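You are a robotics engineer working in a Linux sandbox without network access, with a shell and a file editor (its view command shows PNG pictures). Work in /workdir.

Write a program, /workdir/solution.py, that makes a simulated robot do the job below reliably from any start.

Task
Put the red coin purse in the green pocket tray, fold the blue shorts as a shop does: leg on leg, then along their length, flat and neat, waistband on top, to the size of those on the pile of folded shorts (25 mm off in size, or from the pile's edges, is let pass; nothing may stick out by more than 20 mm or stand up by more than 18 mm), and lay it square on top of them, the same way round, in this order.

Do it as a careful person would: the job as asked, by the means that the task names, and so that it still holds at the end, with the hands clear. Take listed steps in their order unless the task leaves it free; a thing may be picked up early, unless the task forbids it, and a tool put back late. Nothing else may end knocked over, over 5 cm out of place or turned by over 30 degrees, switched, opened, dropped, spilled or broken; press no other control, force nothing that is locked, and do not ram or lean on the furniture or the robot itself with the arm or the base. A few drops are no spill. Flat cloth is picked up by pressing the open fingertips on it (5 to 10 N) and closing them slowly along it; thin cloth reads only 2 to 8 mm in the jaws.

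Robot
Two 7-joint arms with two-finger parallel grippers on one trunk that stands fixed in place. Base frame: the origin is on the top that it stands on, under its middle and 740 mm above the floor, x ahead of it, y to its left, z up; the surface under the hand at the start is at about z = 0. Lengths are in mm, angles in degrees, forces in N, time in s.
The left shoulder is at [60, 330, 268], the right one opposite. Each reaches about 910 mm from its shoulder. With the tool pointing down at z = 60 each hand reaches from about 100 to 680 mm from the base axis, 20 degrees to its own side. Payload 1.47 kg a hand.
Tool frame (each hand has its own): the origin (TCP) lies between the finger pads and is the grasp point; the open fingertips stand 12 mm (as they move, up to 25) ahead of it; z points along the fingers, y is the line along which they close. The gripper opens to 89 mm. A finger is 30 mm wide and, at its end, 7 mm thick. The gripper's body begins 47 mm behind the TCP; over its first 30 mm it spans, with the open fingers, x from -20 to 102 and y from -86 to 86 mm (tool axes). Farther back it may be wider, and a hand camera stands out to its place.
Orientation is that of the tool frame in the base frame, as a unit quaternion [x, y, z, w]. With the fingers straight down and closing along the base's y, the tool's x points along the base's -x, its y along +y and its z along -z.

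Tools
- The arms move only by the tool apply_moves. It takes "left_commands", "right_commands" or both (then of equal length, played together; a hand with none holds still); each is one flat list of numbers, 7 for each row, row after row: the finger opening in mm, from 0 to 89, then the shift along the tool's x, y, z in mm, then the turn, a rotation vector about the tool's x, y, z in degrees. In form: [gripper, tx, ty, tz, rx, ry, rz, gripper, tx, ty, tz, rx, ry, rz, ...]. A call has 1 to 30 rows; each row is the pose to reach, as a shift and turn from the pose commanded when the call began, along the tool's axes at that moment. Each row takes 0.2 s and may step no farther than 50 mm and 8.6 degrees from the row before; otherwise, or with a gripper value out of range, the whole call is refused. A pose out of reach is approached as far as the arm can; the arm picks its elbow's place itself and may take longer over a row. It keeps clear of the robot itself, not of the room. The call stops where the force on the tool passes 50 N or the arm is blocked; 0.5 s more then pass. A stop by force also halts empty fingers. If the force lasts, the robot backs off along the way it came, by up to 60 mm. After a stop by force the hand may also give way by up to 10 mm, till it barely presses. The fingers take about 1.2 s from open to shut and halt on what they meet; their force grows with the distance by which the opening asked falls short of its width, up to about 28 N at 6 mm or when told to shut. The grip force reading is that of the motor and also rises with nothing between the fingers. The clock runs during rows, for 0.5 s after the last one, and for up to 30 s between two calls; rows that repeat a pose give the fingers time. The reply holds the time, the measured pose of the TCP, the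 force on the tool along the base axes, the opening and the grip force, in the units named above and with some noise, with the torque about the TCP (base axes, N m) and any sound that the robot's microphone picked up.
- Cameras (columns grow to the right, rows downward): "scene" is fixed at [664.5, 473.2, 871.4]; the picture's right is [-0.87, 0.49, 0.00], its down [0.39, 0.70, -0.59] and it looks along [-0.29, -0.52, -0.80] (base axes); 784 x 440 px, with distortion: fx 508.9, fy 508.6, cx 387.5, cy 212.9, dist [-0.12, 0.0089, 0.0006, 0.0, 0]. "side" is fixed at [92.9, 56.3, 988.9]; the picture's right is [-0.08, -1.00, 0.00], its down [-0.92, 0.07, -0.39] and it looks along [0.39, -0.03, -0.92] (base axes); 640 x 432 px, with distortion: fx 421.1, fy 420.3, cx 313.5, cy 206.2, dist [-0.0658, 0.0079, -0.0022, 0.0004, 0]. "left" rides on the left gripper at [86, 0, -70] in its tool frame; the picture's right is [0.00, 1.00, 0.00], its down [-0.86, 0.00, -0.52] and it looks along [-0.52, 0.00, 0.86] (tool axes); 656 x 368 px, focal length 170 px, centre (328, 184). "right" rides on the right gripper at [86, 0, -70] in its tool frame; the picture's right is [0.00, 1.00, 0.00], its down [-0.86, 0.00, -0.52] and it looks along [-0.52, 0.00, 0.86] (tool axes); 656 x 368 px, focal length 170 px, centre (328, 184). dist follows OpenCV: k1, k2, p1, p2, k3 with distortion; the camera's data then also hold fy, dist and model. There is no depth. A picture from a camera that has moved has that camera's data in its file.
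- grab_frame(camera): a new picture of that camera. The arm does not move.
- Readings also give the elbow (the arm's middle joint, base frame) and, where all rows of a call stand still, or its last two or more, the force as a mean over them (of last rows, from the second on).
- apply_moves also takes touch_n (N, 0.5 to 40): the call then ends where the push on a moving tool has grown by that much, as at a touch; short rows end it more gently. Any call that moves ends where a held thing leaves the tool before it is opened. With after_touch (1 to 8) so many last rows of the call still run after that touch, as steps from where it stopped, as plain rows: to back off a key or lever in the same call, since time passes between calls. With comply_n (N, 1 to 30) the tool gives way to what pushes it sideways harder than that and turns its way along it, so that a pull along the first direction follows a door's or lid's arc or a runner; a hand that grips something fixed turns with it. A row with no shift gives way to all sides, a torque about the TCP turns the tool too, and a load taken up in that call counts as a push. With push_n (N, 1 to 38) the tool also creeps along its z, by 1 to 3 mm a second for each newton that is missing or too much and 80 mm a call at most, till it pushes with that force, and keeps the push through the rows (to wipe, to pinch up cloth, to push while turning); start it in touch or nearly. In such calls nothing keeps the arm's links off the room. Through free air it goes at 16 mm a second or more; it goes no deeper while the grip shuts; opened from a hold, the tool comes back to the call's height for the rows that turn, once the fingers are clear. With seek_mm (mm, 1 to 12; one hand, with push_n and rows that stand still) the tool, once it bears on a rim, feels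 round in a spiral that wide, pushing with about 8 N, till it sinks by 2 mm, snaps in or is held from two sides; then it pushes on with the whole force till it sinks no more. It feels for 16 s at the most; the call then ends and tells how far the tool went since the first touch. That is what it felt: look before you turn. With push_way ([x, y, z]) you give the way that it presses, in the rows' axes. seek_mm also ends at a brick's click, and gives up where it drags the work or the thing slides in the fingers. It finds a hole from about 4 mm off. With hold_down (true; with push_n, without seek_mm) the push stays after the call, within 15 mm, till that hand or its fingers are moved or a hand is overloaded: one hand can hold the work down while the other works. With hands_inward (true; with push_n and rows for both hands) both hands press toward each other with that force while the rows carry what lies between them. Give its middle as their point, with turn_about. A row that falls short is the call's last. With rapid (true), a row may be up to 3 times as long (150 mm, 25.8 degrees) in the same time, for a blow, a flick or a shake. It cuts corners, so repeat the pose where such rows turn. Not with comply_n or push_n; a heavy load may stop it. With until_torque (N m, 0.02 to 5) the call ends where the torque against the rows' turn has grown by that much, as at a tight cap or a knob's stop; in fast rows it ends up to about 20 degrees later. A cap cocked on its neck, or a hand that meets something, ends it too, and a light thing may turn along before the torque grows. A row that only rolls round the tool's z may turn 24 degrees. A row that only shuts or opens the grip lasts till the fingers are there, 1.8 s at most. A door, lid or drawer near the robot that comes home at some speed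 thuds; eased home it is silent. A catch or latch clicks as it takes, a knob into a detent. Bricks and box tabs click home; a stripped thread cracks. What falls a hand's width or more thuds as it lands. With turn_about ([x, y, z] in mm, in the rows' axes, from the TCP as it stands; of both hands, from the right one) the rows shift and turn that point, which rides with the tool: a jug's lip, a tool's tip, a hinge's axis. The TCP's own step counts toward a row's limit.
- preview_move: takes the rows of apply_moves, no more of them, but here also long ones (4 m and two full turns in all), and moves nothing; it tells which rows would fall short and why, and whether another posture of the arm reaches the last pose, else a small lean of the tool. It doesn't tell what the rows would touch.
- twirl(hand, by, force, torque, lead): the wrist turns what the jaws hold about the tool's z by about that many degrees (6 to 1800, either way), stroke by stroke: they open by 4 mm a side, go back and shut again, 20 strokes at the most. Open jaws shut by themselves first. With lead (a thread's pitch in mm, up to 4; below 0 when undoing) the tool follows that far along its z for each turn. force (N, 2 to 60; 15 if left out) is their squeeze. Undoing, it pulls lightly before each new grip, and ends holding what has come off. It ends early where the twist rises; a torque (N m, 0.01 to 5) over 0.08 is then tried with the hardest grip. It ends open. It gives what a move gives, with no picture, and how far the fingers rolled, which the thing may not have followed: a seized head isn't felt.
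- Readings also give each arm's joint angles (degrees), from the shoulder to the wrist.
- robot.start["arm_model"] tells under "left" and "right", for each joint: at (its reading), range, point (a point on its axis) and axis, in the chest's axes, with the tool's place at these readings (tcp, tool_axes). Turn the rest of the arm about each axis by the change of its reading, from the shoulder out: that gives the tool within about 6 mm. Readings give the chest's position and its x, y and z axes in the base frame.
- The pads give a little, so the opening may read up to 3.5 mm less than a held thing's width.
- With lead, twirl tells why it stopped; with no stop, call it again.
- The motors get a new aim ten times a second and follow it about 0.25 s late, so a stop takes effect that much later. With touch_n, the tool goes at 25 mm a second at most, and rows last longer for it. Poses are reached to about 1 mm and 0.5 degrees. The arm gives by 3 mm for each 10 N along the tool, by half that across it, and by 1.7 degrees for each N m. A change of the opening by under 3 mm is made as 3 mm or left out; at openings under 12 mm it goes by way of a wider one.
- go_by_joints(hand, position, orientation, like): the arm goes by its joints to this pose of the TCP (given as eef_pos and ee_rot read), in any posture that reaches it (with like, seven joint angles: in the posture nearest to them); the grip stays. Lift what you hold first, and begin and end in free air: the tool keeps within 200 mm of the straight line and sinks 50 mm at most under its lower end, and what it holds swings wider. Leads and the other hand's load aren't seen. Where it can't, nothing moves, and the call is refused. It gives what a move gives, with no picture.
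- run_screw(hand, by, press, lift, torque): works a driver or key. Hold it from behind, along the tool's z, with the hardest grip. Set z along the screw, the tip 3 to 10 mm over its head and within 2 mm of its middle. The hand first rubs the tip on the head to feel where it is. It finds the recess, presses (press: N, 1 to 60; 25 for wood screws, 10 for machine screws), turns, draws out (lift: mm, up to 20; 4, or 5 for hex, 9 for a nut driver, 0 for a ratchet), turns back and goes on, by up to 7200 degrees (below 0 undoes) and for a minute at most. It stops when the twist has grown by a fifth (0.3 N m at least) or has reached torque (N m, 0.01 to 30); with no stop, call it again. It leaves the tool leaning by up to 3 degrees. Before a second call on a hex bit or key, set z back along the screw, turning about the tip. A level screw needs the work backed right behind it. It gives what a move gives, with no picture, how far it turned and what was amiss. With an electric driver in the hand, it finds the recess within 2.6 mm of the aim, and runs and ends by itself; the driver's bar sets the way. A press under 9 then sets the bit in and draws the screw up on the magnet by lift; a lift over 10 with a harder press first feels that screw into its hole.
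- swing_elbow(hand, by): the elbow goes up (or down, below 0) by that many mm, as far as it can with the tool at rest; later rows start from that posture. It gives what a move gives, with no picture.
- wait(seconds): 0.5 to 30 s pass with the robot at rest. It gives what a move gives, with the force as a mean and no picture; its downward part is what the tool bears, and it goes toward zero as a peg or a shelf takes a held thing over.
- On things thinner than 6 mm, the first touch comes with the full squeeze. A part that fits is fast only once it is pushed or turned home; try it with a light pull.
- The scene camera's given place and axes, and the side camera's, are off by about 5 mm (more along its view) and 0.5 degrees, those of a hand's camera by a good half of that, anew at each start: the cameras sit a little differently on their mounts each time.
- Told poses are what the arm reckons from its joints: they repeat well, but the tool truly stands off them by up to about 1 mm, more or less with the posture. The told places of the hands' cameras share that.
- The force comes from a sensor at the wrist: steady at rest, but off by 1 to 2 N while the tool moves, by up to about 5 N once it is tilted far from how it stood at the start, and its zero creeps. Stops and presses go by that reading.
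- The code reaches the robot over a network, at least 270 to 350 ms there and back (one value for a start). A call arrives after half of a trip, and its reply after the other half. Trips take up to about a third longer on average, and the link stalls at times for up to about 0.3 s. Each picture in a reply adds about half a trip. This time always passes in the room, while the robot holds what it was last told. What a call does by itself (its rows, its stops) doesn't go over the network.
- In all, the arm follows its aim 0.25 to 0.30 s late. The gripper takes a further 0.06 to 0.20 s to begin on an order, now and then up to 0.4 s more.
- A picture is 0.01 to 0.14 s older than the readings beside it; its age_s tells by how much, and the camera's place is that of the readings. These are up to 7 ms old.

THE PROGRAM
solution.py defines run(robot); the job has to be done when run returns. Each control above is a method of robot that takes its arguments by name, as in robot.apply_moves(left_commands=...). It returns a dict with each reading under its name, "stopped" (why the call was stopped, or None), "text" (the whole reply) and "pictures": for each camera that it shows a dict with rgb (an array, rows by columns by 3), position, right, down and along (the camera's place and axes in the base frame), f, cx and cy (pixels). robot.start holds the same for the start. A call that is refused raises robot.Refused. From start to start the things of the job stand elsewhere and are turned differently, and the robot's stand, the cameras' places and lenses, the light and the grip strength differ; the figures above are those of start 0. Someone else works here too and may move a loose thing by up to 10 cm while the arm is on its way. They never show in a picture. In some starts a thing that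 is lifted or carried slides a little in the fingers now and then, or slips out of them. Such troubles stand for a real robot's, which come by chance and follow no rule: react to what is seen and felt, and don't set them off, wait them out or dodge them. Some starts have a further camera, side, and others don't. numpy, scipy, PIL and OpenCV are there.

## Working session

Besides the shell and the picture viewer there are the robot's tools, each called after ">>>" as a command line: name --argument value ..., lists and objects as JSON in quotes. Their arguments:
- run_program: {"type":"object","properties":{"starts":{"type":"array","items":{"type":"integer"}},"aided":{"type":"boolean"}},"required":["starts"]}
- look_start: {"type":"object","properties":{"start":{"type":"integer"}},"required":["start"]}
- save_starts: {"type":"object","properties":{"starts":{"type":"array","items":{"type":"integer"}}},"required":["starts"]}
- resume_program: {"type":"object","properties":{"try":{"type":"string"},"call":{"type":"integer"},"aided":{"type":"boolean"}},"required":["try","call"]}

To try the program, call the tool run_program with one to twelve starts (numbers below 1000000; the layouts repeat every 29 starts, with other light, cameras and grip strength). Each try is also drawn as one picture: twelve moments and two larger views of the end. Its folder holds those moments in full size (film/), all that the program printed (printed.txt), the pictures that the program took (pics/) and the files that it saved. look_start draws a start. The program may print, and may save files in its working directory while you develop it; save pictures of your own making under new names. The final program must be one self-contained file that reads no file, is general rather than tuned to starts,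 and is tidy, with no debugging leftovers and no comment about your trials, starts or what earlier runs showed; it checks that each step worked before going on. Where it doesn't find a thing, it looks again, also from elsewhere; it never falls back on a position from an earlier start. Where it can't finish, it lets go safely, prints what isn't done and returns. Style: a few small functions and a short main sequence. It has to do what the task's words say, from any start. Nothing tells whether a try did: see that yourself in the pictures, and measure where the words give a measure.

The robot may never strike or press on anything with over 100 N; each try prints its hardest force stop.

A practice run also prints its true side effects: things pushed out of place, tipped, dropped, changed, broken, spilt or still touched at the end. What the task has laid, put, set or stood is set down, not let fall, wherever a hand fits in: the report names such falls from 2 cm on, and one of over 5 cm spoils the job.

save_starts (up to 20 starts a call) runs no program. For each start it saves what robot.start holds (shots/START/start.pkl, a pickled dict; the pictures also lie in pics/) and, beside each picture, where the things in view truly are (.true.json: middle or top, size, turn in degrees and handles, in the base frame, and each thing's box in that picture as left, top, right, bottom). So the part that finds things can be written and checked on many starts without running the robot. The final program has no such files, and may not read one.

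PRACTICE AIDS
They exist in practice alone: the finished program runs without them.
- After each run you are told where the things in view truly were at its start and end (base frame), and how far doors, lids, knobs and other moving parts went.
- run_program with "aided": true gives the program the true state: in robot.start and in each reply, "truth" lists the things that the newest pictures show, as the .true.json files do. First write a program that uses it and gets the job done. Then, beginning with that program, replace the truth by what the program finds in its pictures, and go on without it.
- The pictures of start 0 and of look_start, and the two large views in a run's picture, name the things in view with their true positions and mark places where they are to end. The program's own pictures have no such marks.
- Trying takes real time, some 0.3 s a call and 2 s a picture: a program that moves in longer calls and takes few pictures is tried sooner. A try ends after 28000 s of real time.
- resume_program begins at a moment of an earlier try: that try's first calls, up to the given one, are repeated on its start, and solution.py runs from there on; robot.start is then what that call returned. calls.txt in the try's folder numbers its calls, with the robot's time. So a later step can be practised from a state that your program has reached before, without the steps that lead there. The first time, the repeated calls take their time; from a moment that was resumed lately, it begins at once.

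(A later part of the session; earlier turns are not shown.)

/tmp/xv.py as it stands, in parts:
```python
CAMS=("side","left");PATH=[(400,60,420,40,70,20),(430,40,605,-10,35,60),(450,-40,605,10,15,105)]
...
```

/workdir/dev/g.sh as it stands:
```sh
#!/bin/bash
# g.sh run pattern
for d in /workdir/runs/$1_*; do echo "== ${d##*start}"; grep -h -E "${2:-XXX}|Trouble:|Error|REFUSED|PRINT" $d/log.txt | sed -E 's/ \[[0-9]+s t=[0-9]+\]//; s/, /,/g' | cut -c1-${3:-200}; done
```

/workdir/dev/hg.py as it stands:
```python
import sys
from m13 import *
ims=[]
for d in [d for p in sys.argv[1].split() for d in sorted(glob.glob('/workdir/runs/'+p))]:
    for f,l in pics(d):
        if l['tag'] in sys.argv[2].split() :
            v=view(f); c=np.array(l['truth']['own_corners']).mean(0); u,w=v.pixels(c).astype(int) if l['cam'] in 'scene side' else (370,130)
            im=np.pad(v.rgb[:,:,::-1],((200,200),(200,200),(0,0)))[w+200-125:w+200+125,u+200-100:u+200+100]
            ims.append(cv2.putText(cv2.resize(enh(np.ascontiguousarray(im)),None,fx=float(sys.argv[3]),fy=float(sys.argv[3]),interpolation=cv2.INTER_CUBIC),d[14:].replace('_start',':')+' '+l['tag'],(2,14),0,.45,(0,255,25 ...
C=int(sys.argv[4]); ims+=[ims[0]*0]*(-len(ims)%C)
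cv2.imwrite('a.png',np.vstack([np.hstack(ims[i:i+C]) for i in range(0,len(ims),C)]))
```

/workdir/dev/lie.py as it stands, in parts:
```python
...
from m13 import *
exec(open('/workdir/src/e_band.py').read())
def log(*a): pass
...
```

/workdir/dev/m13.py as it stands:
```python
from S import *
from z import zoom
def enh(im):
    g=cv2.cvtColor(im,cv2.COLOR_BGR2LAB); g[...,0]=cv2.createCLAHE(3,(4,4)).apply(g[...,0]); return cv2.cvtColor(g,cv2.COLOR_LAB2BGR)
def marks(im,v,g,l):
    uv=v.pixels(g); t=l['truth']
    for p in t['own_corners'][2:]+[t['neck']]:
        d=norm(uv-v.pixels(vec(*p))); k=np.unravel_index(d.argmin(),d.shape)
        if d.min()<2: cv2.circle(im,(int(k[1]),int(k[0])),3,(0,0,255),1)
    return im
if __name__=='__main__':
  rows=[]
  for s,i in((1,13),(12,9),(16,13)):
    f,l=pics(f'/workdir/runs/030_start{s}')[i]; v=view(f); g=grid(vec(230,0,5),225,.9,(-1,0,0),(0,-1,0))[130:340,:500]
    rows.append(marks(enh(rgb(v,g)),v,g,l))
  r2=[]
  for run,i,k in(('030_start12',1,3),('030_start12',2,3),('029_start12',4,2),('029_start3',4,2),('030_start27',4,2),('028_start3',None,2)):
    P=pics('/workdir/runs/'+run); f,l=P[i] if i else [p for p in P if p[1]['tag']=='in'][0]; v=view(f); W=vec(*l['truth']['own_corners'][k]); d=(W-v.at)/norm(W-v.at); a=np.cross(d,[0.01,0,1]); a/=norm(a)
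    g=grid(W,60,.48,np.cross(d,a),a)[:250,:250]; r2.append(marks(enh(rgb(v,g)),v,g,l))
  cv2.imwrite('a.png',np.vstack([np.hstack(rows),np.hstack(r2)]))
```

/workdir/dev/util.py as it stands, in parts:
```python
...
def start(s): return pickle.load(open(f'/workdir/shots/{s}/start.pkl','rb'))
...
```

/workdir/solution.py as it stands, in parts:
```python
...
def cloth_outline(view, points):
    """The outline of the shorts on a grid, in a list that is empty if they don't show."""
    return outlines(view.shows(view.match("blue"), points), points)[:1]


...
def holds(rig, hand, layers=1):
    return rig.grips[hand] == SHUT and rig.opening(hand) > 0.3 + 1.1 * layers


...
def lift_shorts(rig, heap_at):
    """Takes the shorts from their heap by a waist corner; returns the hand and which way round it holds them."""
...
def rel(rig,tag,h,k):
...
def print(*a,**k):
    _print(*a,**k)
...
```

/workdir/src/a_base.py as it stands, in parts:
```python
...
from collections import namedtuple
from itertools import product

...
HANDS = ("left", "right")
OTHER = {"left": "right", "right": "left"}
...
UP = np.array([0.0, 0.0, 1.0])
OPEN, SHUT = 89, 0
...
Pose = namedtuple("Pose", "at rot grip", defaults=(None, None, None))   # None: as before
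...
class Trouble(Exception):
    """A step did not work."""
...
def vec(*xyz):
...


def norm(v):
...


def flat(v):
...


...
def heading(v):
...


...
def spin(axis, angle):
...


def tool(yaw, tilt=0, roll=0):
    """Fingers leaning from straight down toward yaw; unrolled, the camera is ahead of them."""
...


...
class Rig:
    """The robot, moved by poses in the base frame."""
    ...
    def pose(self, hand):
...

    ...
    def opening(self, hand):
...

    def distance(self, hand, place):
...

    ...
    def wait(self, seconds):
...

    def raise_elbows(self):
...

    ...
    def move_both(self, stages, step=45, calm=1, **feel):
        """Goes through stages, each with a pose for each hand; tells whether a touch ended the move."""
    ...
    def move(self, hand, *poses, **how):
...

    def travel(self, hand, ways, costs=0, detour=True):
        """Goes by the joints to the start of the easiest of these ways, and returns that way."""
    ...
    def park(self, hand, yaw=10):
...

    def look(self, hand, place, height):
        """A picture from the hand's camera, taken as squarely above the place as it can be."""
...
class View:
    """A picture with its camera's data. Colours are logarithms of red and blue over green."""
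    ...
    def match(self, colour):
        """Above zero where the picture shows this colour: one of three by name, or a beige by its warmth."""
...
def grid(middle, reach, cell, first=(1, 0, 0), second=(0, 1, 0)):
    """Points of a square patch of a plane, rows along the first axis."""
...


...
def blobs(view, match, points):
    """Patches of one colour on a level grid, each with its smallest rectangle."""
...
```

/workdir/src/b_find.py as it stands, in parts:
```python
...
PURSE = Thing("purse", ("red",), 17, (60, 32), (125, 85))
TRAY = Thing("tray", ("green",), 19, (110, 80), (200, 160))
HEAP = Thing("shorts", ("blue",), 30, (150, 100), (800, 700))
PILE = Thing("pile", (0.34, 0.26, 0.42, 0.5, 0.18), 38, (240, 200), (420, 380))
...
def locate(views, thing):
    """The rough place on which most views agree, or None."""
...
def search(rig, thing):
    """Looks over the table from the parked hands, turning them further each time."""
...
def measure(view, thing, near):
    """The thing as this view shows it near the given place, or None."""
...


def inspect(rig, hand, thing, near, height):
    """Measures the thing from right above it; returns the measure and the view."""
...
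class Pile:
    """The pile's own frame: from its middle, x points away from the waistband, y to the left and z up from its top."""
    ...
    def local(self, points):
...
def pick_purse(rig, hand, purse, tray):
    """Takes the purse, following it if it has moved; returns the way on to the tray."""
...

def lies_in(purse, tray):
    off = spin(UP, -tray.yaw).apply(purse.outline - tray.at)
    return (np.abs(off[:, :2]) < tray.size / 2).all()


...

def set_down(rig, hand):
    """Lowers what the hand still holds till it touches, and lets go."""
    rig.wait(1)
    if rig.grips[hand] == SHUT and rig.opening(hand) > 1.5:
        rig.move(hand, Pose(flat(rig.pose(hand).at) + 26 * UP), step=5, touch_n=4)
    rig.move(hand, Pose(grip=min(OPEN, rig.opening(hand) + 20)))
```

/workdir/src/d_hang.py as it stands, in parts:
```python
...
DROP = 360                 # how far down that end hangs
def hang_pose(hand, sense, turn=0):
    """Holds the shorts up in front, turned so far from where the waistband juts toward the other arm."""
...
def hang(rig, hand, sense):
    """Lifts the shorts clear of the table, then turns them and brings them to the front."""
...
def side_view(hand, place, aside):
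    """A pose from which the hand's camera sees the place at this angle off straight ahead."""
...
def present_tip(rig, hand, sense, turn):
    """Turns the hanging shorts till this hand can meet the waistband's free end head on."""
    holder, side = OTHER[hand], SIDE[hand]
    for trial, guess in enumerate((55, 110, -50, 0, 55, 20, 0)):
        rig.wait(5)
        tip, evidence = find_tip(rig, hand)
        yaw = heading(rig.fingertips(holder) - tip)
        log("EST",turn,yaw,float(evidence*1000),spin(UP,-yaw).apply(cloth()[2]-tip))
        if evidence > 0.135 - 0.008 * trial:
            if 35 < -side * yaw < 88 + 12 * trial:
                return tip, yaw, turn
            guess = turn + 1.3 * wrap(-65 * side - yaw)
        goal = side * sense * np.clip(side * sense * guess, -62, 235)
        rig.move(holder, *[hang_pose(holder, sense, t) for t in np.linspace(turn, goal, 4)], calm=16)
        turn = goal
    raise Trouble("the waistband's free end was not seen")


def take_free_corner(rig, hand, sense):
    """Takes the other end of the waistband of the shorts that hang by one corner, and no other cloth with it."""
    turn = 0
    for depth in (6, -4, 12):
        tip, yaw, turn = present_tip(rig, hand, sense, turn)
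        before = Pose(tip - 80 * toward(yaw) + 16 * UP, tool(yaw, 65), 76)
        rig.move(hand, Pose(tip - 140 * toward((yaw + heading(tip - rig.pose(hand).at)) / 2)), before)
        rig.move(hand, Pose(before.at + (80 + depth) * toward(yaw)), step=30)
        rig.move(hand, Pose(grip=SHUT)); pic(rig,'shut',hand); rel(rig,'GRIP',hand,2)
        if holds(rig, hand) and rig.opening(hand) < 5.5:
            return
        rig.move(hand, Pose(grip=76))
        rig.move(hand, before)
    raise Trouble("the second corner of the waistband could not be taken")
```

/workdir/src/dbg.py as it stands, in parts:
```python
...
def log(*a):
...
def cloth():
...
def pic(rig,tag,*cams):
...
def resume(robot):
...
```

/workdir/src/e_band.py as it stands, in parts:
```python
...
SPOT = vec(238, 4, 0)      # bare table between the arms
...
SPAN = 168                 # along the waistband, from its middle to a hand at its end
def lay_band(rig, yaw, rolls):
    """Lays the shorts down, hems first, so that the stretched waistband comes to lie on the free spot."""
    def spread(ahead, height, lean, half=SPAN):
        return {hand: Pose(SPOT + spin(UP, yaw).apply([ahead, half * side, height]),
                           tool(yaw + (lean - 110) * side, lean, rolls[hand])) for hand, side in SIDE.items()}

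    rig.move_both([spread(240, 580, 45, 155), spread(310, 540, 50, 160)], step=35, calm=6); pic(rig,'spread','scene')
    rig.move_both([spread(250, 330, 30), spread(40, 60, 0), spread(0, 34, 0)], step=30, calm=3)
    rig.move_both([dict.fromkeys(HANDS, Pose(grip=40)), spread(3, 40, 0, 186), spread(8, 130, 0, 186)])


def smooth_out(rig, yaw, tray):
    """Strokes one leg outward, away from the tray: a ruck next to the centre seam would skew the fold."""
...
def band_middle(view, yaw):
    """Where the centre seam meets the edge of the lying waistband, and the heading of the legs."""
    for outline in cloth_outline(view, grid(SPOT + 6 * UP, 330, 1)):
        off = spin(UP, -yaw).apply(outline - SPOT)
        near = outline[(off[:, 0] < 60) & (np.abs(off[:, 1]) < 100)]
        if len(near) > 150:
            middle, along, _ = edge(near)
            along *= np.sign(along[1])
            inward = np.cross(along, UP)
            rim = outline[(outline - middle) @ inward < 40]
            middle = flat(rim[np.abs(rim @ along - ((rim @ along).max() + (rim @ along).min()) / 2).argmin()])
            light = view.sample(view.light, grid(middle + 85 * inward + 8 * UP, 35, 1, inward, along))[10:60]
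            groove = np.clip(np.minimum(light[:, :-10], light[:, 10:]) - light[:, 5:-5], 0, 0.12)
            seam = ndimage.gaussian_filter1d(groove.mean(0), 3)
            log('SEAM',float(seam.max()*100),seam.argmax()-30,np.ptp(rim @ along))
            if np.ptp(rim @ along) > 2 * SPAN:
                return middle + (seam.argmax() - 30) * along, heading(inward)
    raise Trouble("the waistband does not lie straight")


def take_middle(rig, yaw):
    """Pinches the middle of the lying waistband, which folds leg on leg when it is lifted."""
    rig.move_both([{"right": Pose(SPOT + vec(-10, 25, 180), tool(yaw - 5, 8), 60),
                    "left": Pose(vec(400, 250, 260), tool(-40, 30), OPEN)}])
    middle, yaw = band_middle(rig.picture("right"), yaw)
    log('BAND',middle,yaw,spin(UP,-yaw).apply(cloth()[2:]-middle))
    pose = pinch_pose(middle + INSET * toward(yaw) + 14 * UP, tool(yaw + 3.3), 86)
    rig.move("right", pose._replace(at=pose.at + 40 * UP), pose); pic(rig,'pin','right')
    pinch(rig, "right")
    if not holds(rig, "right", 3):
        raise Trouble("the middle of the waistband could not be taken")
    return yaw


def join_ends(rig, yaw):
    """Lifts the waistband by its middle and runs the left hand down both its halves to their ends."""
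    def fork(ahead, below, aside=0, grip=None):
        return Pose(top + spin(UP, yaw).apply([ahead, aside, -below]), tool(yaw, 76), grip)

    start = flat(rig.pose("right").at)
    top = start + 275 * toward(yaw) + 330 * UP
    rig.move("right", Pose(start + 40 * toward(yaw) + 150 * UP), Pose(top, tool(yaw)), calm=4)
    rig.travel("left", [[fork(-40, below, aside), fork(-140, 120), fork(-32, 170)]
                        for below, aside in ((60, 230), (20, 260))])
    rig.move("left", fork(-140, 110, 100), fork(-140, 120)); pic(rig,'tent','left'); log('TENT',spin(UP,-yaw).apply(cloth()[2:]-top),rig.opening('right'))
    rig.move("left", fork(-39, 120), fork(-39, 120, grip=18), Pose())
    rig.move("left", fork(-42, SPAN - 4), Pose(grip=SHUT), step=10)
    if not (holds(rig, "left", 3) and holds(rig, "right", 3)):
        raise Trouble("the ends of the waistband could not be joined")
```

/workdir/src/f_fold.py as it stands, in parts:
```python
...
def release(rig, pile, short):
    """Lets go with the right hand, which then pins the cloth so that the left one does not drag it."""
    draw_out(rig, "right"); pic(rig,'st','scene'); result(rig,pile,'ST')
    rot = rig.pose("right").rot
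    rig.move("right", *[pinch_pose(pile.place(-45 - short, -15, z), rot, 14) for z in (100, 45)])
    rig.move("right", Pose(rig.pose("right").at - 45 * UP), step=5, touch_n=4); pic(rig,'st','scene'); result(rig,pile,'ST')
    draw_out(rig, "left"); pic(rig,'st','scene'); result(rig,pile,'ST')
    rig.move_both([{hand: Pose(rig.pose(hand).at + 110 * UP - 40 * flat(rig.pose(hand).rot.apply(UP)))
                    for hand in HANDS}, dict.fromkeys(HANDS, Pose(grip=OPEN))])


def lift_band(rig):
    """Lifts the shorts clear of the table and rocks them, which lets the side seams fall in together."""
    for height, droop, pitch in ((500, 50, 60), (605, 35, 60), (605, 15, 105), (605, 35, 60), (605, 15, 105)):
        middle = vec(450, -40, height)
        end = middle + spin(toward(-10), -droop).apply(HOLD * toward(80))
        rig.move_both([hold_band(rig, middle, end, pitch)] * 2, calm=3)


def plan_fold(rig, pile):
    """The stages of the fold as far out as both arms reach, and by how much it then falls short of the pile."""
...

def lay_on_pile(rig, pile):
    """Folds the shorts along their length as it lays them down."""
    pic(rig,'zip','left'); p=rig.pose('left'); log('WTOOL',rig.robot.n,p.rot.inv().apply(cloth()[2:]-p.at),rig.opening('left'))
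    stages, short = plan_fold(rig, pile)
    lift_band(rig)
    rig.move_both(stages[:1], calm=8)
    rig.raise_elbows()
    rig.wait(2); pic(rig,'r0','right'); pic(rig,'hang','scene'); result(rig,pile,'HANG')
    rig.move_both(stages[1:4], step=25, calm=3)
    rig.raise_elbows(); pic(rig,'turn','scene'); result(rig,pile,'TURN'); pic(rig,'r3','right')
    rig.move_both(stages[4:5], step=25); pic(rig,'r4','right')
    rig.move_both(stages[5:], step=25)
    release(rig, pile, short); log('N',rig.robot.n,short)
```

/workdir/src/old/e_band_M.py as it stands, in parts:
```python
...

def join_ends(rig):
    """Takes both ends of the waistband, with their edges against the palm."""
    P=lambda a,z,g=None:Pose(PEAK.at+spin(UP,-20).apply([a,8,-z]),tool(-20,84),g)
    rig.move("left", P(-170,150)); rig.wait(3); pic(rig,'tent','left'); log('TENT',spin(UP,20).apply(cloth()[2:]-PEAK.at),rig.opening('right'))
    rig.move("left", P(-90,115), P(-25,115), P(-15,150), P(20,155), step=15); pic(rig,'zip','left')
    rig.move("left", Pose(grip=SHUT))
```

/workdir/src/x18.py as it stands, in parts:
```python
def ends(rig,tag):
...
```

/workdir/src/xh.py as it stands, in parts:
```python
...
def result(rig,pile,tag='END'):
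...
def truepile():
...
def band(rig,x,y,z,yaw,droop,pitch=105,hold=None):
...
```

View /workdir/dev/a.png

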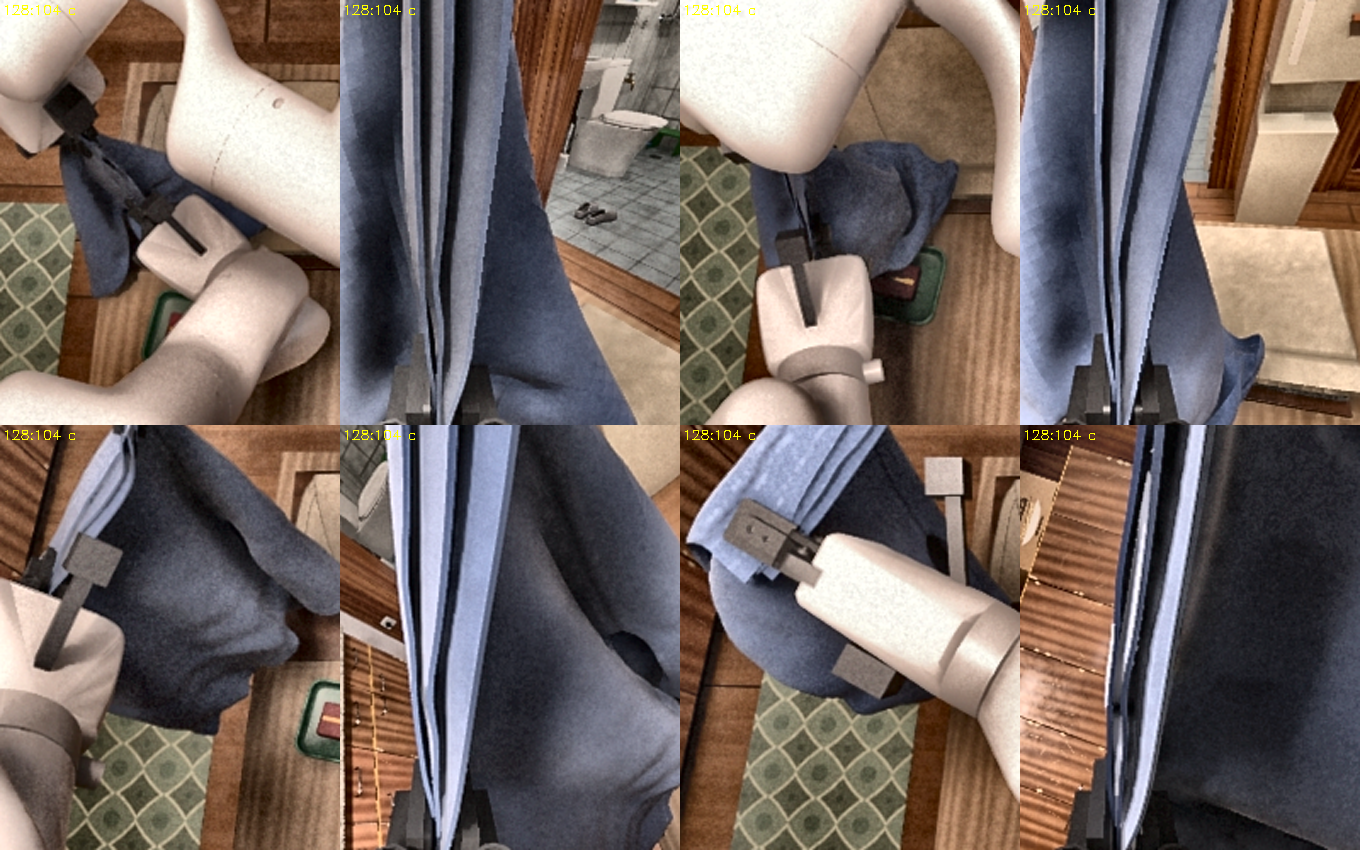

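```bash
cd /workdir/src; cat > x21.py <<'E'
def st3(rig,tag):
    rig.wait(1); pic(rig,'c',*CAMS); c=cloth(); log('ST',tag,'len',norm(c[:2]-c[[3,2]]),'gap',int(norm(c[0]-c[1])),rig.opening('left'),rig.opening('right'))
def run(robot):
    rig=resume(robot)
    rig.move_both([band(rig,*p) for p in [(400,60,420,40,70,20),(430,40,605,-10,35,60),(450,-40,605,-60,10,30)]], calm=3); st3(rig,'up')
    rig.move('left',Pose(grip=12)); st3(rig,12)
    rig.move('left',Pose(grip=40)); st3(rig,40)
    p=rig.pose('left'); rig.move('left',Pose(p.at-p.rot.apply(90*UP))); st3(rig,'away')
E
./v 'CAMS=("scene","left")' x21.py
```

```text
(no output)
```

>>> resume_program --try "124_start104" --call 80 --aided true

```text
start 104: the program ran to its end; ended at 200 s after 16 calls; force stops 0; side effects: din shorts is still touched; picture: runs/129_start104/film.png
truly, at the start (base frame, mm): red coin purse middle [237.0, -163.0, 10.0], turned 149.0 degrees; din dish top [370.0, 65.0, 4.0], turned 125.0 degrees; blue shorts middle [262.0, -485.0, 34.0], its own corners (two of the hem, then the upper outer ends) [[292.0, -520.0, 1.0], [362.0, -411.0, 1.0], [278.0, -350.0, 5.0], [169.0, -453.0, 2.0]], the middle of its top edge [291.0, -412.0, 1.0], 18% lying open; folded beige shorts middle [519.0, -139.0, 30.0], turned 48.0 degrees; green pocket tray middle [370.0, 65.0, 11.0], turned 125.0 degrees; folded grey shorts middle [541.0, -143.0, 14.0], turned 45.0 degrees; linen board middle [524.0, -138.0, 3.0], turned 46.0 degrees
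truly, at the end (base frame, mm): red coin purse middle [372.0, 67.0, 14.0], turned -145.0 degrees; blue shorts middle [467.0, -59.0, 331.0], its own corners (two of the hem, then the upper outer ends) [[468.0, -50.0, 62.0], [521.0, -128.0, 52.0], [460.0, 66.0, 473.0], [426.0, 16.0, 445.0]], the middle of its top edge [452.0, -52.0, 603.0], 10% lying open
```

```bash
cd /workdir/dev; python3 hg.py '129_*' c 1.7 4; ./g.sh '129' '^(ST|CRASH)'
```

```text
== 104
ST up len [378,489] gap 139 7.2 5.6
ST 12 len [378,484] gap 134 11.6 5.6
ST 40 len [392,457] gap 80 39.6 5.6
ST away len [392,469] gap 98 39.6 5.6
```

View /workdir/dev/a.png

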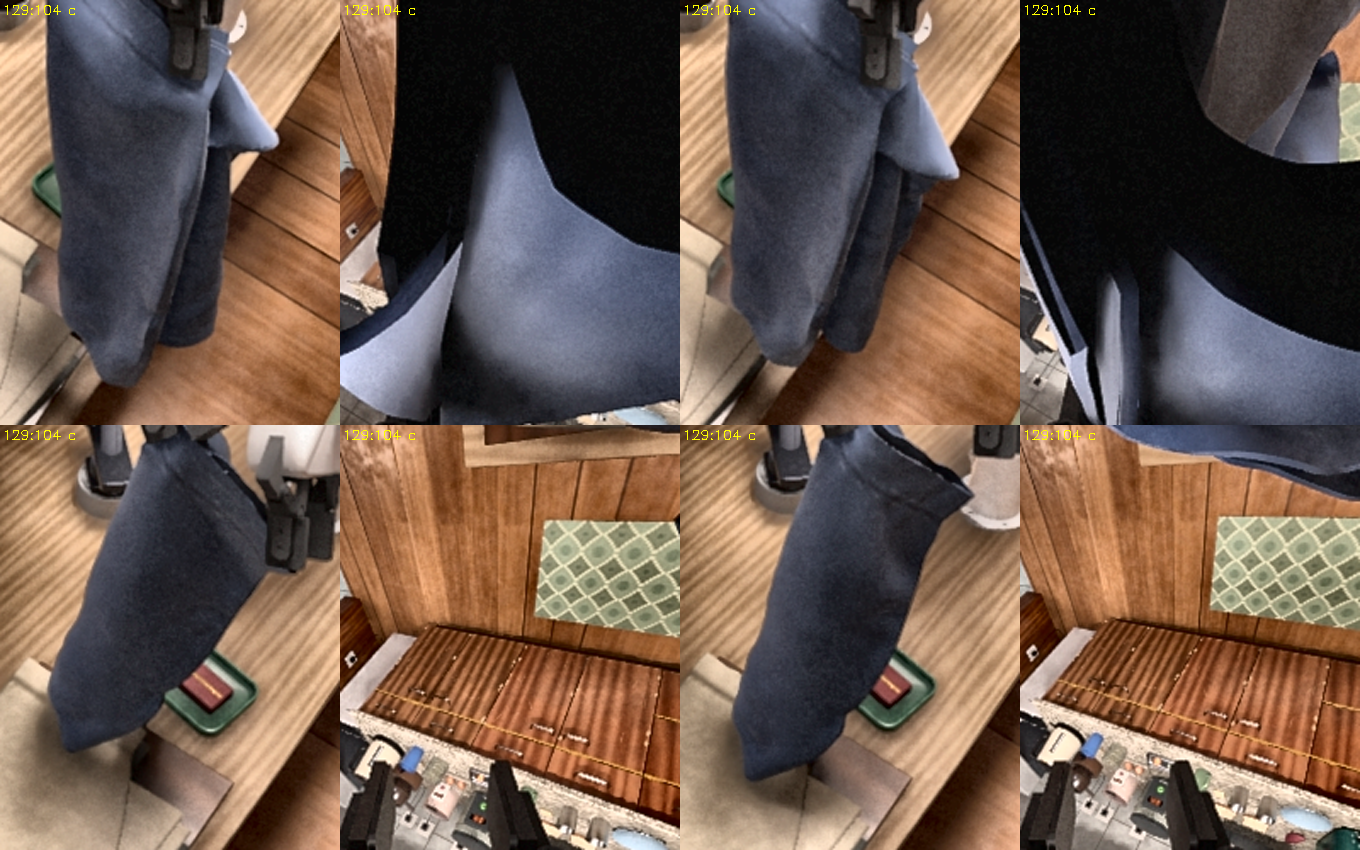

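```bash
cd /workdir/src; cat > x21.py <<'E'
def st3(rig,tag,w=2):
    rig.wait(w); pic(rig,'c',*CAMS); c=cloth(); p=rig.pose('right'); y=heading(p.rot.apply([-1,0,0]))
    log('ST',tag,'len',norm(c[:2]-c[[3,2]]),'gap',int(norm(c[0]-c[1])),spin(UP,-y).apply(c-p.at),rig.opening('left'),rig.opening('right'))
def run(robot):
    rig=resume(robot); rig.move('left',Pose(vec(480,300,480),tool(-85,75)))
    for x,y,z,yaw,tilt in PATH:
        rig.move('right',Pose(vec(x,y,z),tool(yaw,tilt,180)),calm=6); st3(rig,(z,yaw,tilt))
E
./v 'CAMS=("scene","left");PATH=[(300,-10,170,180,0),(380,-20,400,150,0),(420,-40,630,85,30),(420,-40,630,85,55),(420,-40,630,85,80),(420,-40,630,85,20)]' x21.py
```

```text
(no output)
```

>>> resume_program --try "124_start104" --call 73 --aided true

```text
start 104: the program ran to its end; ended at 201 s after 25 calls; force stops 0; side effects: din shorts is still touched; picture: runs/130_start104/film.png
truly, at the start (base frame, mm): red coin purse middle [237.0, -163.0, 10.0], turned 149.0 degrees; din dish top [370.0, 65.0, 4.0], turned 125.0 degrees; blue shorts middle [262.0, -485.0, 34.0], its own corners (two of the hem, then the upper outer ends) [[292.0, -520.0, 1.0], [362.0, -411.0, 1.0], [278.0, -350.0, 5.0], [169.0, -453.0, 2.0]], the middle of its top edge [291.0, -412.0, 1.0], 18% lying open; folded beige shorts middle [519.0, -139.0, 30.0], turned 48.0 degrees; green pocket tray middle [370.0, 65.0, 11.0], turned 125.0 degrees; folded grey shorts middle [541.0, -143.0, 14.0], turned 45.0 degrees; linen board middle [524.0, -138.0, 3.0], turned 46.0 degrees
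truly, at the end (base frame, mm): red coin purse middle [372.0, 67.0, 14.0], turned -145.0 degrees; din dish top [370.0, 65.0, 4.0], turned 125.0 degrees; blue shorts middle [420.0, -52.0, 382.0], its own corners (two of the hem, then the upper outer ends) [[450.0, -101.0, 126.0], [505.0, -86.0, 105.0], [466.0, 57.0, 474.0], [388.0, 73.0, 505.0]], the middle of its top edge [430.0, -6.0, 642.0], 11% lying open
```

```bash
cd /workdir/dev; sed -i 's/(370,130)/(328,130)/' hg.py; python3 hg.py '130_*' c 1.2 6; ./g.sh '130' '^(ST|CRASH)'
```

```text
== 104
ST (170,180,0) len [309,353] gap 437 [[-235,149,-120],[-179,-206,-370],[68,-62,-163],[59,59,-151],[37,-4,-4]] 88.8 5.6
ST (400,150,0) len [330,344] gap 345 [[-202,42,-352],[-18,-231,-458],[50,-36,-183],[65,14,-160],[36,-6,-3]] 88.8 5.6
ST (630,85,30) len [413,427] gap 169 [[-72,73,-494],[-34,-89,-527],[125,-58,-132],[114,27,-128],[33,-6,15]] 88.8 5.6
ST (630,85,55) len [394,467] gap 92 [[23,32,-505],[23,-56,-533],[131,69,-96],[31,79,-114],[24,-4,28]] 88.8 5.6
ST (630,85,80) len [415,472] gap 61 [[55,-43,-496],[112,-33,-517],[19,109,-76],[-36,34,-99],[11,-4,35]] 88.8 5.6
ST (630,85,20) len [421,396] gap 62 [[-58,-36,-504],[-36,-90,-525],[99,-41,-156],[111,37,-126],[35,-6,12]] 88.8 5.6
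```

View /workdir/dev/a.png

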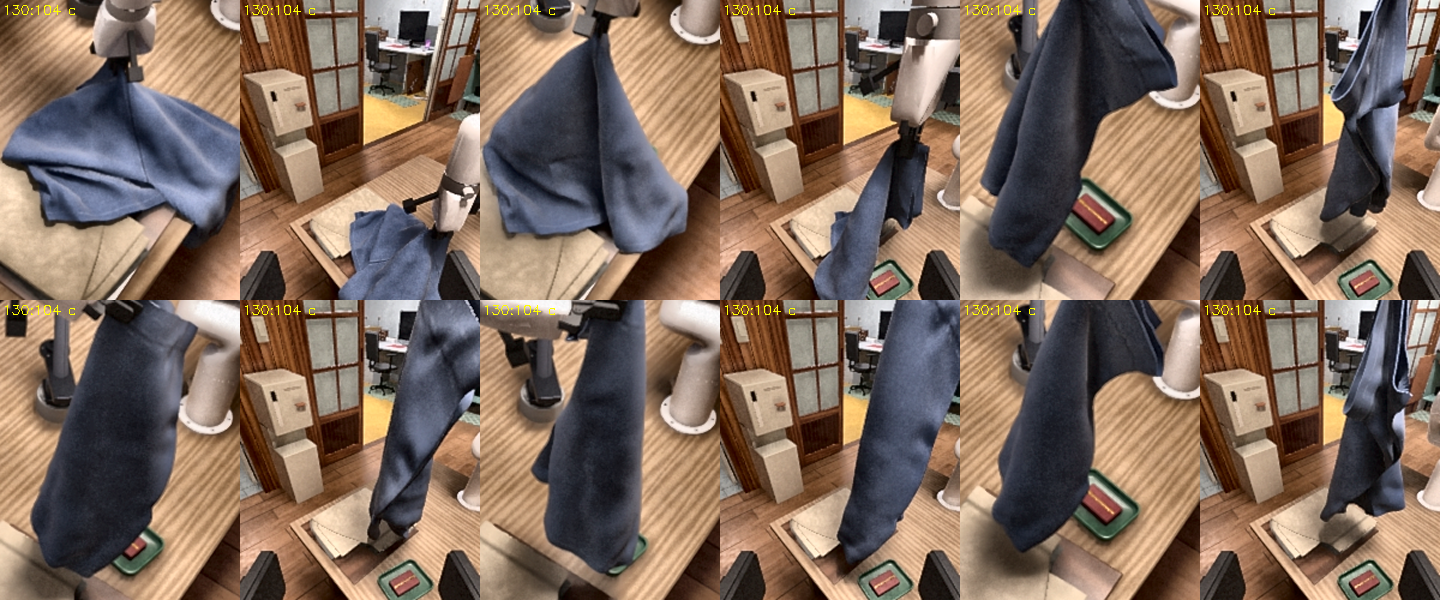

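```bash
cd /workdir/src; cat > x21.py <<'E'
def st3(rig,tag,w=2):
    rig.wait(w); pic(rig,'c',*CAMS); c=cloth(); p=rig.pose('right')
    log('ST',tag,'len',norm(c[:2]-c[[3,2]]),'gap',int(norm(c[0]-c[1])),p.rot.inv().apply(c[2:]-p.at),rig.opening('left'),rig.opening('right'))
def run(robot):
    rig=resume(robot); pile=truepile(); top=vec(*TOP); rot=tool(YAW,TILT,180)
    def fork(ahead,below,aside=0,grip=None): return Pose(top+rot.apply([ahead,-aside,below]),rot*tool(0).inv()*tool(0,76),grip)
    rig.travel('left',[[fork(-200,60,a),fork(-140,120),fork(-32,170)] for a in (0,60,150)])
    rig.move('right',Pose(vec(300,-10,170)),*([Pose(vec(380,-20,400),tool(150,0,180))] if top[2]>450 else []),Pose(top,rot),calm=6)
    rig.move('left',fork(-140,110)); st3(rig,'hang',3)
    rig.move("left", fork(-39, 110), fork(-39, 110, grip=18), Pose()); st3(rig,'fork',.5)
    rig.move("left", fork(-42, SPAN - 4), Pose(grip=SHUT), step=10); st3(rig,'zip',.5)
    lift_band(rig); st3(rig,'lift',.5)
    stages,short=plan_fold(rig,pile); rig.move_both(stages[:1], calm=8); st3(rig,'end'); result(rig,pile,'ST')
E
./v 'CAMS=("scene","left");TOP,YAW,TILT=(430,-60,610),85,22' x21.py
```

```text
(no output)
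```

>>> resume_program --try "124_start104" --call 73 --aided true

```text
start 104: the program ran to its end; ended at 217 s after 27 calls; force stops 0; side effects: din shorts is still touched; picture: runs/131_start104/film.png
truly, at the start (base frame, mm): red coin purse middle [237.0, -163.0, 10.0], turned 149.0 degrees; din dish top [370.0, 65.0, 4.0], turned 125.0 degrees; blue shorts middle [262.0, -485.0, 34.0], its own corners (two of the hem, then the upper outer ends) [[292.0, -520.0, 1.0], [362.0, -411.0, 1.0], [278.0, -350.0, 5.0], [169.0, -453.0, 2.0]], the middle of its top edge [291.0, -412.0, 1.0], 18% lying open; folded beige shorts middle [519.0, -139.0, 30.0], turned 48.0 degrees; green pocket tray middle [370.0, 65.0, 11.0], turned 125.0 degrees; folded grey shorts middle [541.0, -143.0, 14.0], turned 45.0 degrees; linen board middle [524.0, -138.0, 3.0], turned 46.0 degrees
truly, at the end (base frame, mm): red coin purse middle [372.0, 67.0, 14.0], turned -145.0 degrees; din dish top [370.0, 65.0, 4.0], turned 125.0 degrees; blue shorts middle [515.0, -54.0, 340.0], its own corners (two of the hem, then the upper outer ends) [[559.0, 3.0, 88.0], [604.0, -31.0, 69.0], [557.0, 42.0, 506.0], [539.0, 37.0, 506.0]], the middle of its top edge [433.0, -54.0, 557.0], 9% lying open
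```

```bash
cd /workdir/dev; python3 hg.py '131_*' c 1.2 6; ./g.sh '131' '^(ST|CRASH)'
```

```text
== 104
ST hang len [404,393] gap 175 [[-42,-57,178],[-47,15,169],[-36,-6,4]] 88.8 5.6
ST fork len [412,387] gap 169 [[-43,-26,184],[-54,15,166],[-37,-6,4]] 17.6 5.6
ST zip len [412,388] gap 169 [[-45,-6,189],[-60,0,175],[-37,-5,4]] 6.0 5.6
ST lift len [415,442] gap 59 [[-61,-87,157],[-72,-75,149],[-36,-5,3]] 6.0 5.6
ST end len [420,446] gap 59 [[-71,-78,148],[-74,-65,135],[-30,-11,3]] 6.4 5.6
ST [[-66,136,50],[-10,141,31],[-94,164,468],[-104,148,468],[-121,9,519]] box [-114,-50] [4,173] top 560.0
```

View /workdir/dev/a.png

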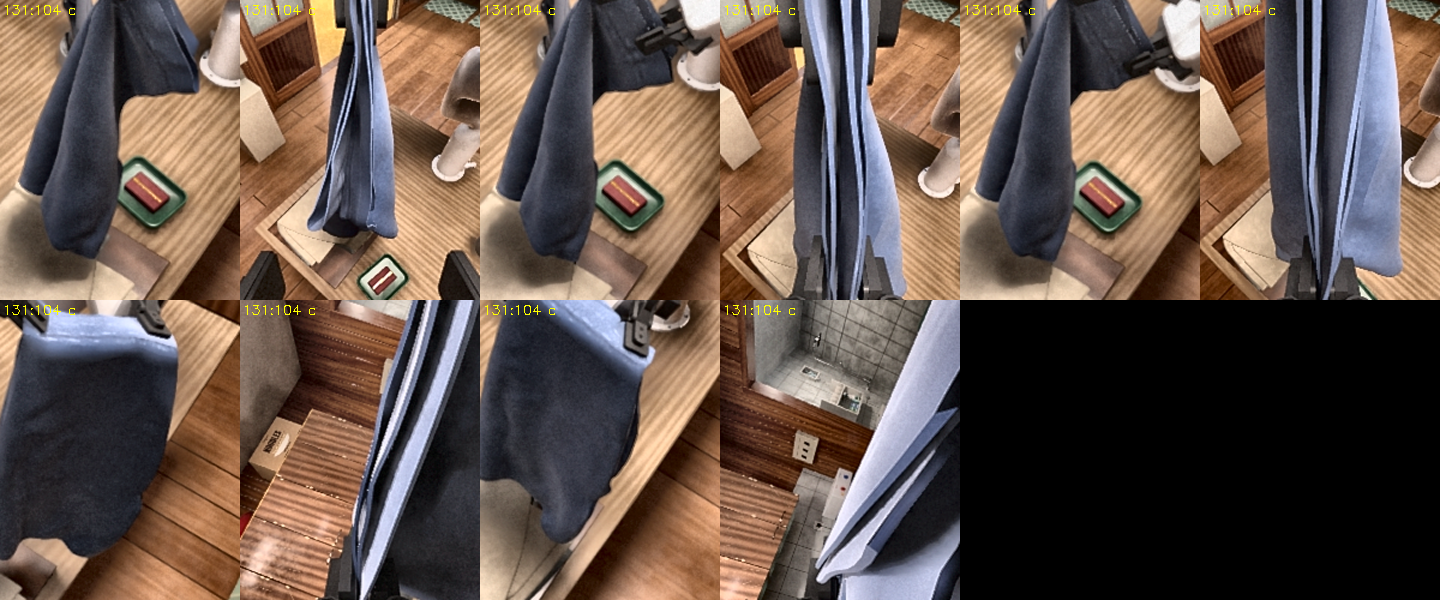

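```bash
cd /workdir/src; cat ed.py; python3 - <<'E'
import re
from ed import *
def edit(f,pairs):
    s=open(f).read()
    for a,b in pairs:
        assert s.count(a)==1,(f,a,s.count(a))
        s=s.replace(a,b)
    open(f,'w').write(s)
edit('d_hang.py',[("""cloth()[2]-tip))\n""","""cloth()[2]-tip)) #dev\n"""),("""; pic(rig,'shut',hand); rel(rig,'GRIP',hand,2)""","""\n        rel(rig,'GRIP',hand,2) #dev""")])
s=open('e_band.py').read()
s=s[:s.index('def join_ends')]+'''def join_ends(rig):
    """Hangs the shorts by the waistband's middle and runs the left hand down both its halves to their ends."""
    def fork(back, below, grip=None):
        return Pose(top.at + top.rot.apply([-back, 0, below]), tool(-95, 54), grip)

    top = Pose(vec(430, -60, 610), tool(-95, -22))
    rig.travel("left", [[fork(back, 60), fork(140, 110), fork(40, SPAN)] for back in (220, 180)])
    rig.move("right", Pose(SPOT + vec(60, -15, 170)), Pose(vec(380, -20, 400), tool(-30)), top, calm=6)
    rig.move("left", fork(140, 110, OPEN))
    rig.wait(3)
    pic(rig,'tent','left'); log('TENT',top.rot.inv().apply(cloth()[2:]-top.at),rig.opening('right')) #dev
    rig.move("left", fork(39, 110), fork(39, 110, 18), Pose())
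    rig.move("left", fork(42, SPAN - 4), Pose(grip=SHUT), step=10)
    if not (holds(rig, "left", 3) and holds(rig, "right", 3)):
        raise Trouble("the ends of the waistband could not be joined")


'''
open('e_band.py','w').write(s)
edit('e_band.py',[("; pic(rig,'spread','scene')",""),("np.ptp(rim @ along))\n","np.ptp(rim @ along)) #dev\n"),("cloth()[2:]-middle))\n","cloth()[2:]-middle)) #dev\n"),
 ("; pic(rig,'pin','right')","\n    pic(rig,'pin','right') #dev"),("yaw + 3.3","yaw + 1"),("""could not be taken")\n    return yaw\n""","""could not be taken")\n""")])
s=open('f_fold.py').read()
s=s.replace("; pic(rig,'st','scene'); result(rig,pile,'ST')","")
s=s.replace("""    for height, droop, pitch in ((500, 50, 60), (605, 35, 60), (605, 15, 105), (605, 35, 60), (605, 15, 105)):
        middle = vec(450, -40, height)
""","""    middle = vec(450, -40, 605)
    for droop, pitch in ((35, 60), (15, 105)) * 2:
""").replace('''def lift_band(rig):
    """Lifts the shorts clear of the table and rocks them, which''','''def rock(rig):
    """Rocks the hanging shorts, which''').replace("lift_band","rock")
s=s[:s.index('def lay_on_pile')]+'''def lay_on_pile(rig, pile):
    """Folds the shorts along their length as it lays them down."""
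    pic(rig,'zip','left'); p=rig.pose('left'); log('WTOOL',rig.robot.n,p.rot.inv().apply(cloth()[2:]-p.at),rig.opening('left')) #dev
    stages, short = plan_fold(rig, pile)
    rock(rig)
    rig.move_both(stages[:1], calm=8)
    rig.raise_elbows()
    rig.wait(2)
    pic(rig,'r0','right'); result(rig,pile,'HANG') #dev
    rig.move_both(stages[1:4], step=25, calm=3)
    rig.raise_elbows()
    pic(rig,'r3','right'); result(rig,pile,'TURN'); log('PILE',pile.at,pile.yaw,pile.size) #dev
    rig.move_both(stages[4:], step=25)
    release(rig, pile, short)


'''
open('f_fold.py','w').write(s)
s=open('b_find.py').read()
a,b=s.index('def lies_in'),s.index('def set_down')
s=s[:a]+'''def lies_in(blob, tray, slack=0):
    off = spin(UP, -tray.yaw).apply(blob.outline - tray.at)
    return (np.abs(off[:, :2]) < tray.size / 2 + slack).all()


def carry_purse(rig, hand, tray, rot):
    """Carries the purse just above the tray's rim; if the tray has moved, it goes back to where it lay."""
    lifted = Pose(rig.pose(hand).at + 36 * UP, rig.pose(hand).rot)
    rig.move(hand, lifted, step=15)
    blocked = rig.move(hand, Pose(flat(tray.at) + lifted.at * UP, rot), step=20, touch_n=8)
    view = rig.picture(hand)
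    seen = blobs(view, view.match("green"), grid(tray.at, 130, 1))
    if blocked or not seen or not lies_in(seen[0], tray, 16):
        rig.move(hand, lifted, step=20)


def stow_purse(rig, purse_at, tray_at):
    """Puts the purse in the tray and looks that it lies there; returns the tray."""
    hand = min(HANDS, key=lambda h: sum(abs(rig.distance(h, at) - 430) ** 3 for at in (purse_at, tray_at)))
    rig.park(OTHER[hand])
    for _ in range(6):
        tray, view = inspect(rig, hand, TRAY, tray_at, 280)
        purse, tray_at = measure(view, PURSE, tray.at), tray.at
        if purse and lies_in(purse, tray):
            return tray
        try:
            purse = inspect(rig, hand, PURSE, purse.at if purse else purse_at, 260)[0]
            carry_purse(rig, hand, tray, pick_purse(rig, hand, purse, tray)[2].rot)
        except Trouble as trouble:
            print("Trying the purse again:", trouble)
        set_down(rig, hand)
    raise Trouble("the purse does not lie in the tray")


def set_down(rig, hand):
    """Lowers what the hand holds till it touches, lets go and rises."""
    def at_height(height, grip=None):
        return Pose(flat(rig.pose(hand).at) + height * UP, grip=grip)

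    rig.wait(0.5)
    if rig.grips[hand] == SHUT and rig.opening(hand) > 1.5:
        rig.move(hand, at_height(20), step=4, touch_n=3)
    rig.move(hand, Pose(grip=min(OPEN, rig.opening(hand) + 16)))
    rig.move(hand, at_height(110), at_height(170, OPEN))


'''
open('b_find.py','w').write(s)
E
cat > g_main.py <<'E'
# ---------------------------------------------------------------- the job

def survey(rig):
    """The rough places of the purse, the tray, the shorts and the pile."""
    views = [View(picture, rig.opening(camera) if camera in HANDS else None)
             for camera, picture in rig.robot.start["pictures"].items()]
    places = {thing: locate(views, thing) for thing in (PURSE, TRAY, HEAP, PILE)}
    return {thing: search(rig, thing) if place is None else place for thing, place in places.items()}


def nearer_hand(rig, place):
    """The hand nearer to a place, with the other one out of its way."""
    hand = min(HANDS, key=lambda h: rig.distance(h, place))
    rig.park(OTHER[hand])
    return hand


def fold_leg_on_leg(rig, heap_at, tray):
    """Ends with the shorts hanging leg on leg, held at both ends of the doubled waistband."""
    holder, sense = lift_shorts(rig, heap_at)
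    log('PICK',holder,sense) #dev
    taker, yaw = OTHER[holder], np.clip(heading(tray.at), -18, 0)
    rig.travel(taker, [[side_view(taker, hang_pose(holder, sense).at - DROP * UP, aside) for aside in (102, 120)]])
    hang(rig, holder, sense)
    take_free_corner(rig, taker, sense)
    lay_band(rig, yaw, {taker: 0, holder: 90 + 90 * sense})
    smooth_out(rig, yaw, tray)
    take_middle(rig, yaw)
    join_ends(rig)


def check_fold(rig, pile):
    """Measures the folded shorts against the pile's edges."""
    rig.robot.tag='top' #dev
    view = rig.look(nearer_hand(rig, pile.at), pile.at, 330)
    result(rig,pile) #dev
    for outline in cloth_outline(view, grid(pile.at + 15 * UP, 350, 1)):
        off = pile.local(outline)[:, :2]
        log('SEEN',off.min(0),off.max(0)) #dev
        if np.abs(np.array([-off.min(0), off.max(0)]) - pile.size[:2] / 2).max() < 25:
            return
    raise Trouble("the shorts' edges are off those of the pile")


def let_go(rig):
    """Lowers whatever the hands hold onto the bare table, opens them and parks them."""
    holding = [hand for hand in HANDS if holds(rig, hand)]
    with suppress(Trouble, rig.robot.Refused):
        if holding and max(rig.pose(hand).at[2] for hand in holding) > 130:
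            middle = np.mean([rig.pose(hand).at for hand in holding], 0)
            rig.move_both([{hand: Pose(flat(rig.pose(hand).at - middle) + vec(400, 0, 130)) for hand in holding}],
                          step=20, touch_n=10)
    with suppress(Trouble, rig.robot.Refused):
        rig.move_both([dict.fromkeys(HANDS, Pose(grip=OPEN)), {hand: Pose(rig.pose(hand).at + 80 * UP) for hand in HANDS}])
    for hand in HANDS:
        with suppress(Trouble, rig.robot.Refused):
            rig.park(hand)


def run(robot):
    rig = Rig(robot)
    left_to_do = ["put the purse in the tray", "fold the shorts and lay them on the pile"]
    try:
        places = survey(rig)
        tray = stow_purse(rig, places[PURSE], places[TRAY])
        left_to_do.pop(0)
        pile = Pile(inspect(rig, nearer_hand(rig, places[PILE]), PILE, places[PILE], 380)[0])
        fold_leg_on_leg(rig, places[HEAP], tray)
        lay_on_pile(rig, pile)
        check_fold(rig, pile)
    except (Trouble, robot.Refused) as trouble:
        print(f"Not done: {'; '.join(left_to_do)} ({trouble}).")
    let_go(rig)
E
sed -i 's/^from itertools import product/from contextlib import suppress\nfrom itertools import product/' a_base.py
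cat > fin <<'E'
#!/bin/bash
cd /workdir/src; cat [a-h]_*.py | grep -v '#dev$' > ../solution.py; python3 -m py_compile ../solution.py && rm -rf ../__pycache__; python3 -m pyflakes ../solution.py 2>/dev/null; wc -l ../solution.py
E
chmod +x fin; ./fin; ./mk; cat ../dev/of.py ../dev/en.py
```

```text
def sub(f,a,b):
    p='/workdir/src/'+f; s=open(p).read(); assert s.count(a)==1,(f,s.count(a),a); open(p,'w').write(s.replace(a,b))
def put(f,name,text):
    """replace the top-level def/class of that name"""
    import re
    p='/workdir/src/'+f; s=open(p).read(); m=re.search(r'^(def|class) '+name+r'\b.*?(?=^\S|\Z)',s,re.S|re.M); assert m,name
    open(p,'w').write(s[:m.start()]+(text.strip('\n')+'\n\n\n' if text else '')+s[m.end():])
938 ../solution.py
import glob,re,sys,numpy as np
for p in sys.argv[1:]:
  for d in sorted(glob.glob(f'/workdir/runs/{p}_*')):
    t=open(d+'/log.txt').read(); g=lambda k:(lambda m:[float(x) for x in re.findall(r'-?\d+\.?\d*',m[-1])] if m else None)(re.findall(r'^'+k+r' (.*)$',t,re.M))
    b,te,w=g('BAND'),g('TENT'),g('WTOOL')
    if not(b and te and w): continue
    W=np.array(b[4:13]).reshape(3,3); T=np.array(te[:9]).reshape(3,3); Z=np.array(w[1:10]).reshape(3,3)
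    r,l=(0,1) if W[0,1]<W[1,1] else (1,0); I=lambda v:str(np.round(v).astype(int).tolist()).replace(' ','')
    print(d[14:].replace('_start',':'),'yaw %.0f'%b[3],'R=W%d'%(r+2),'ang %.1f'%np.degrees((W[r,0]-W[l,0])/(W[l,1]-W[r,1])),'r',I(W[r]),'l',I(W[l]),'C',I(W[2,:2]),'| tent',I(T[r]),I(T[l]),I(T[2]),te[9],'| d',int(Z[r,2]-Z[l,2]),int(Z[r,0]-Z[l,0]))
# en.py runs N cols [noside] : end state in the pile's frame
import sys
from m13 import *
from m21 import LAY,pile
PX={9:(vec(551,-325,38),-46)}
ims=[]; N=int(sys.argv[2])
for d in sorted(glob.glob(f'/workdir/runs/{sys.argv[1]}')):
    if not os.path.exists(d+'/piclog.txt'): continue
    s=int(d.split('start')[1])%29; P,A=PX.get(s) or pile(s)
    for f,l in pics(d):
        if l['tag'] not in('top','end') or (l['tag']=='end' and len(sys.argv)>4): continue
        v=view(f)
        if l['tag']=='top': g=grid(P+12*UP,215,430/N,-toward(A),-toward(A+90))[:N,:N]
        else: e=(P-v.at)/norm(P-v.at); a=np.cross(e,[0.01,0,1]); a/=norm(a); g=grid(P,215,430/N,np.cross(e,a),a)[:N,:N]
        im=enh(rgb(v,g)); im=marks(im,v,g,l) if l['truth'] else im
        if l['tag']=='top': k=N/430; cv2.rectangle(im,(int((215-149)*k),int((215-137)*k)),(int((215+155)*k),int((215+137)*k)),(0,255,255),1)
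        ims.append(cv2.putText(im.copy(),d.split('start')[1]+' '+str(l['truth'] and l['truth']['top_z']),(2,14),0,.45,(0,255,255),1))
sheet(ims,int(sys.argv[3]),'a.png')
```

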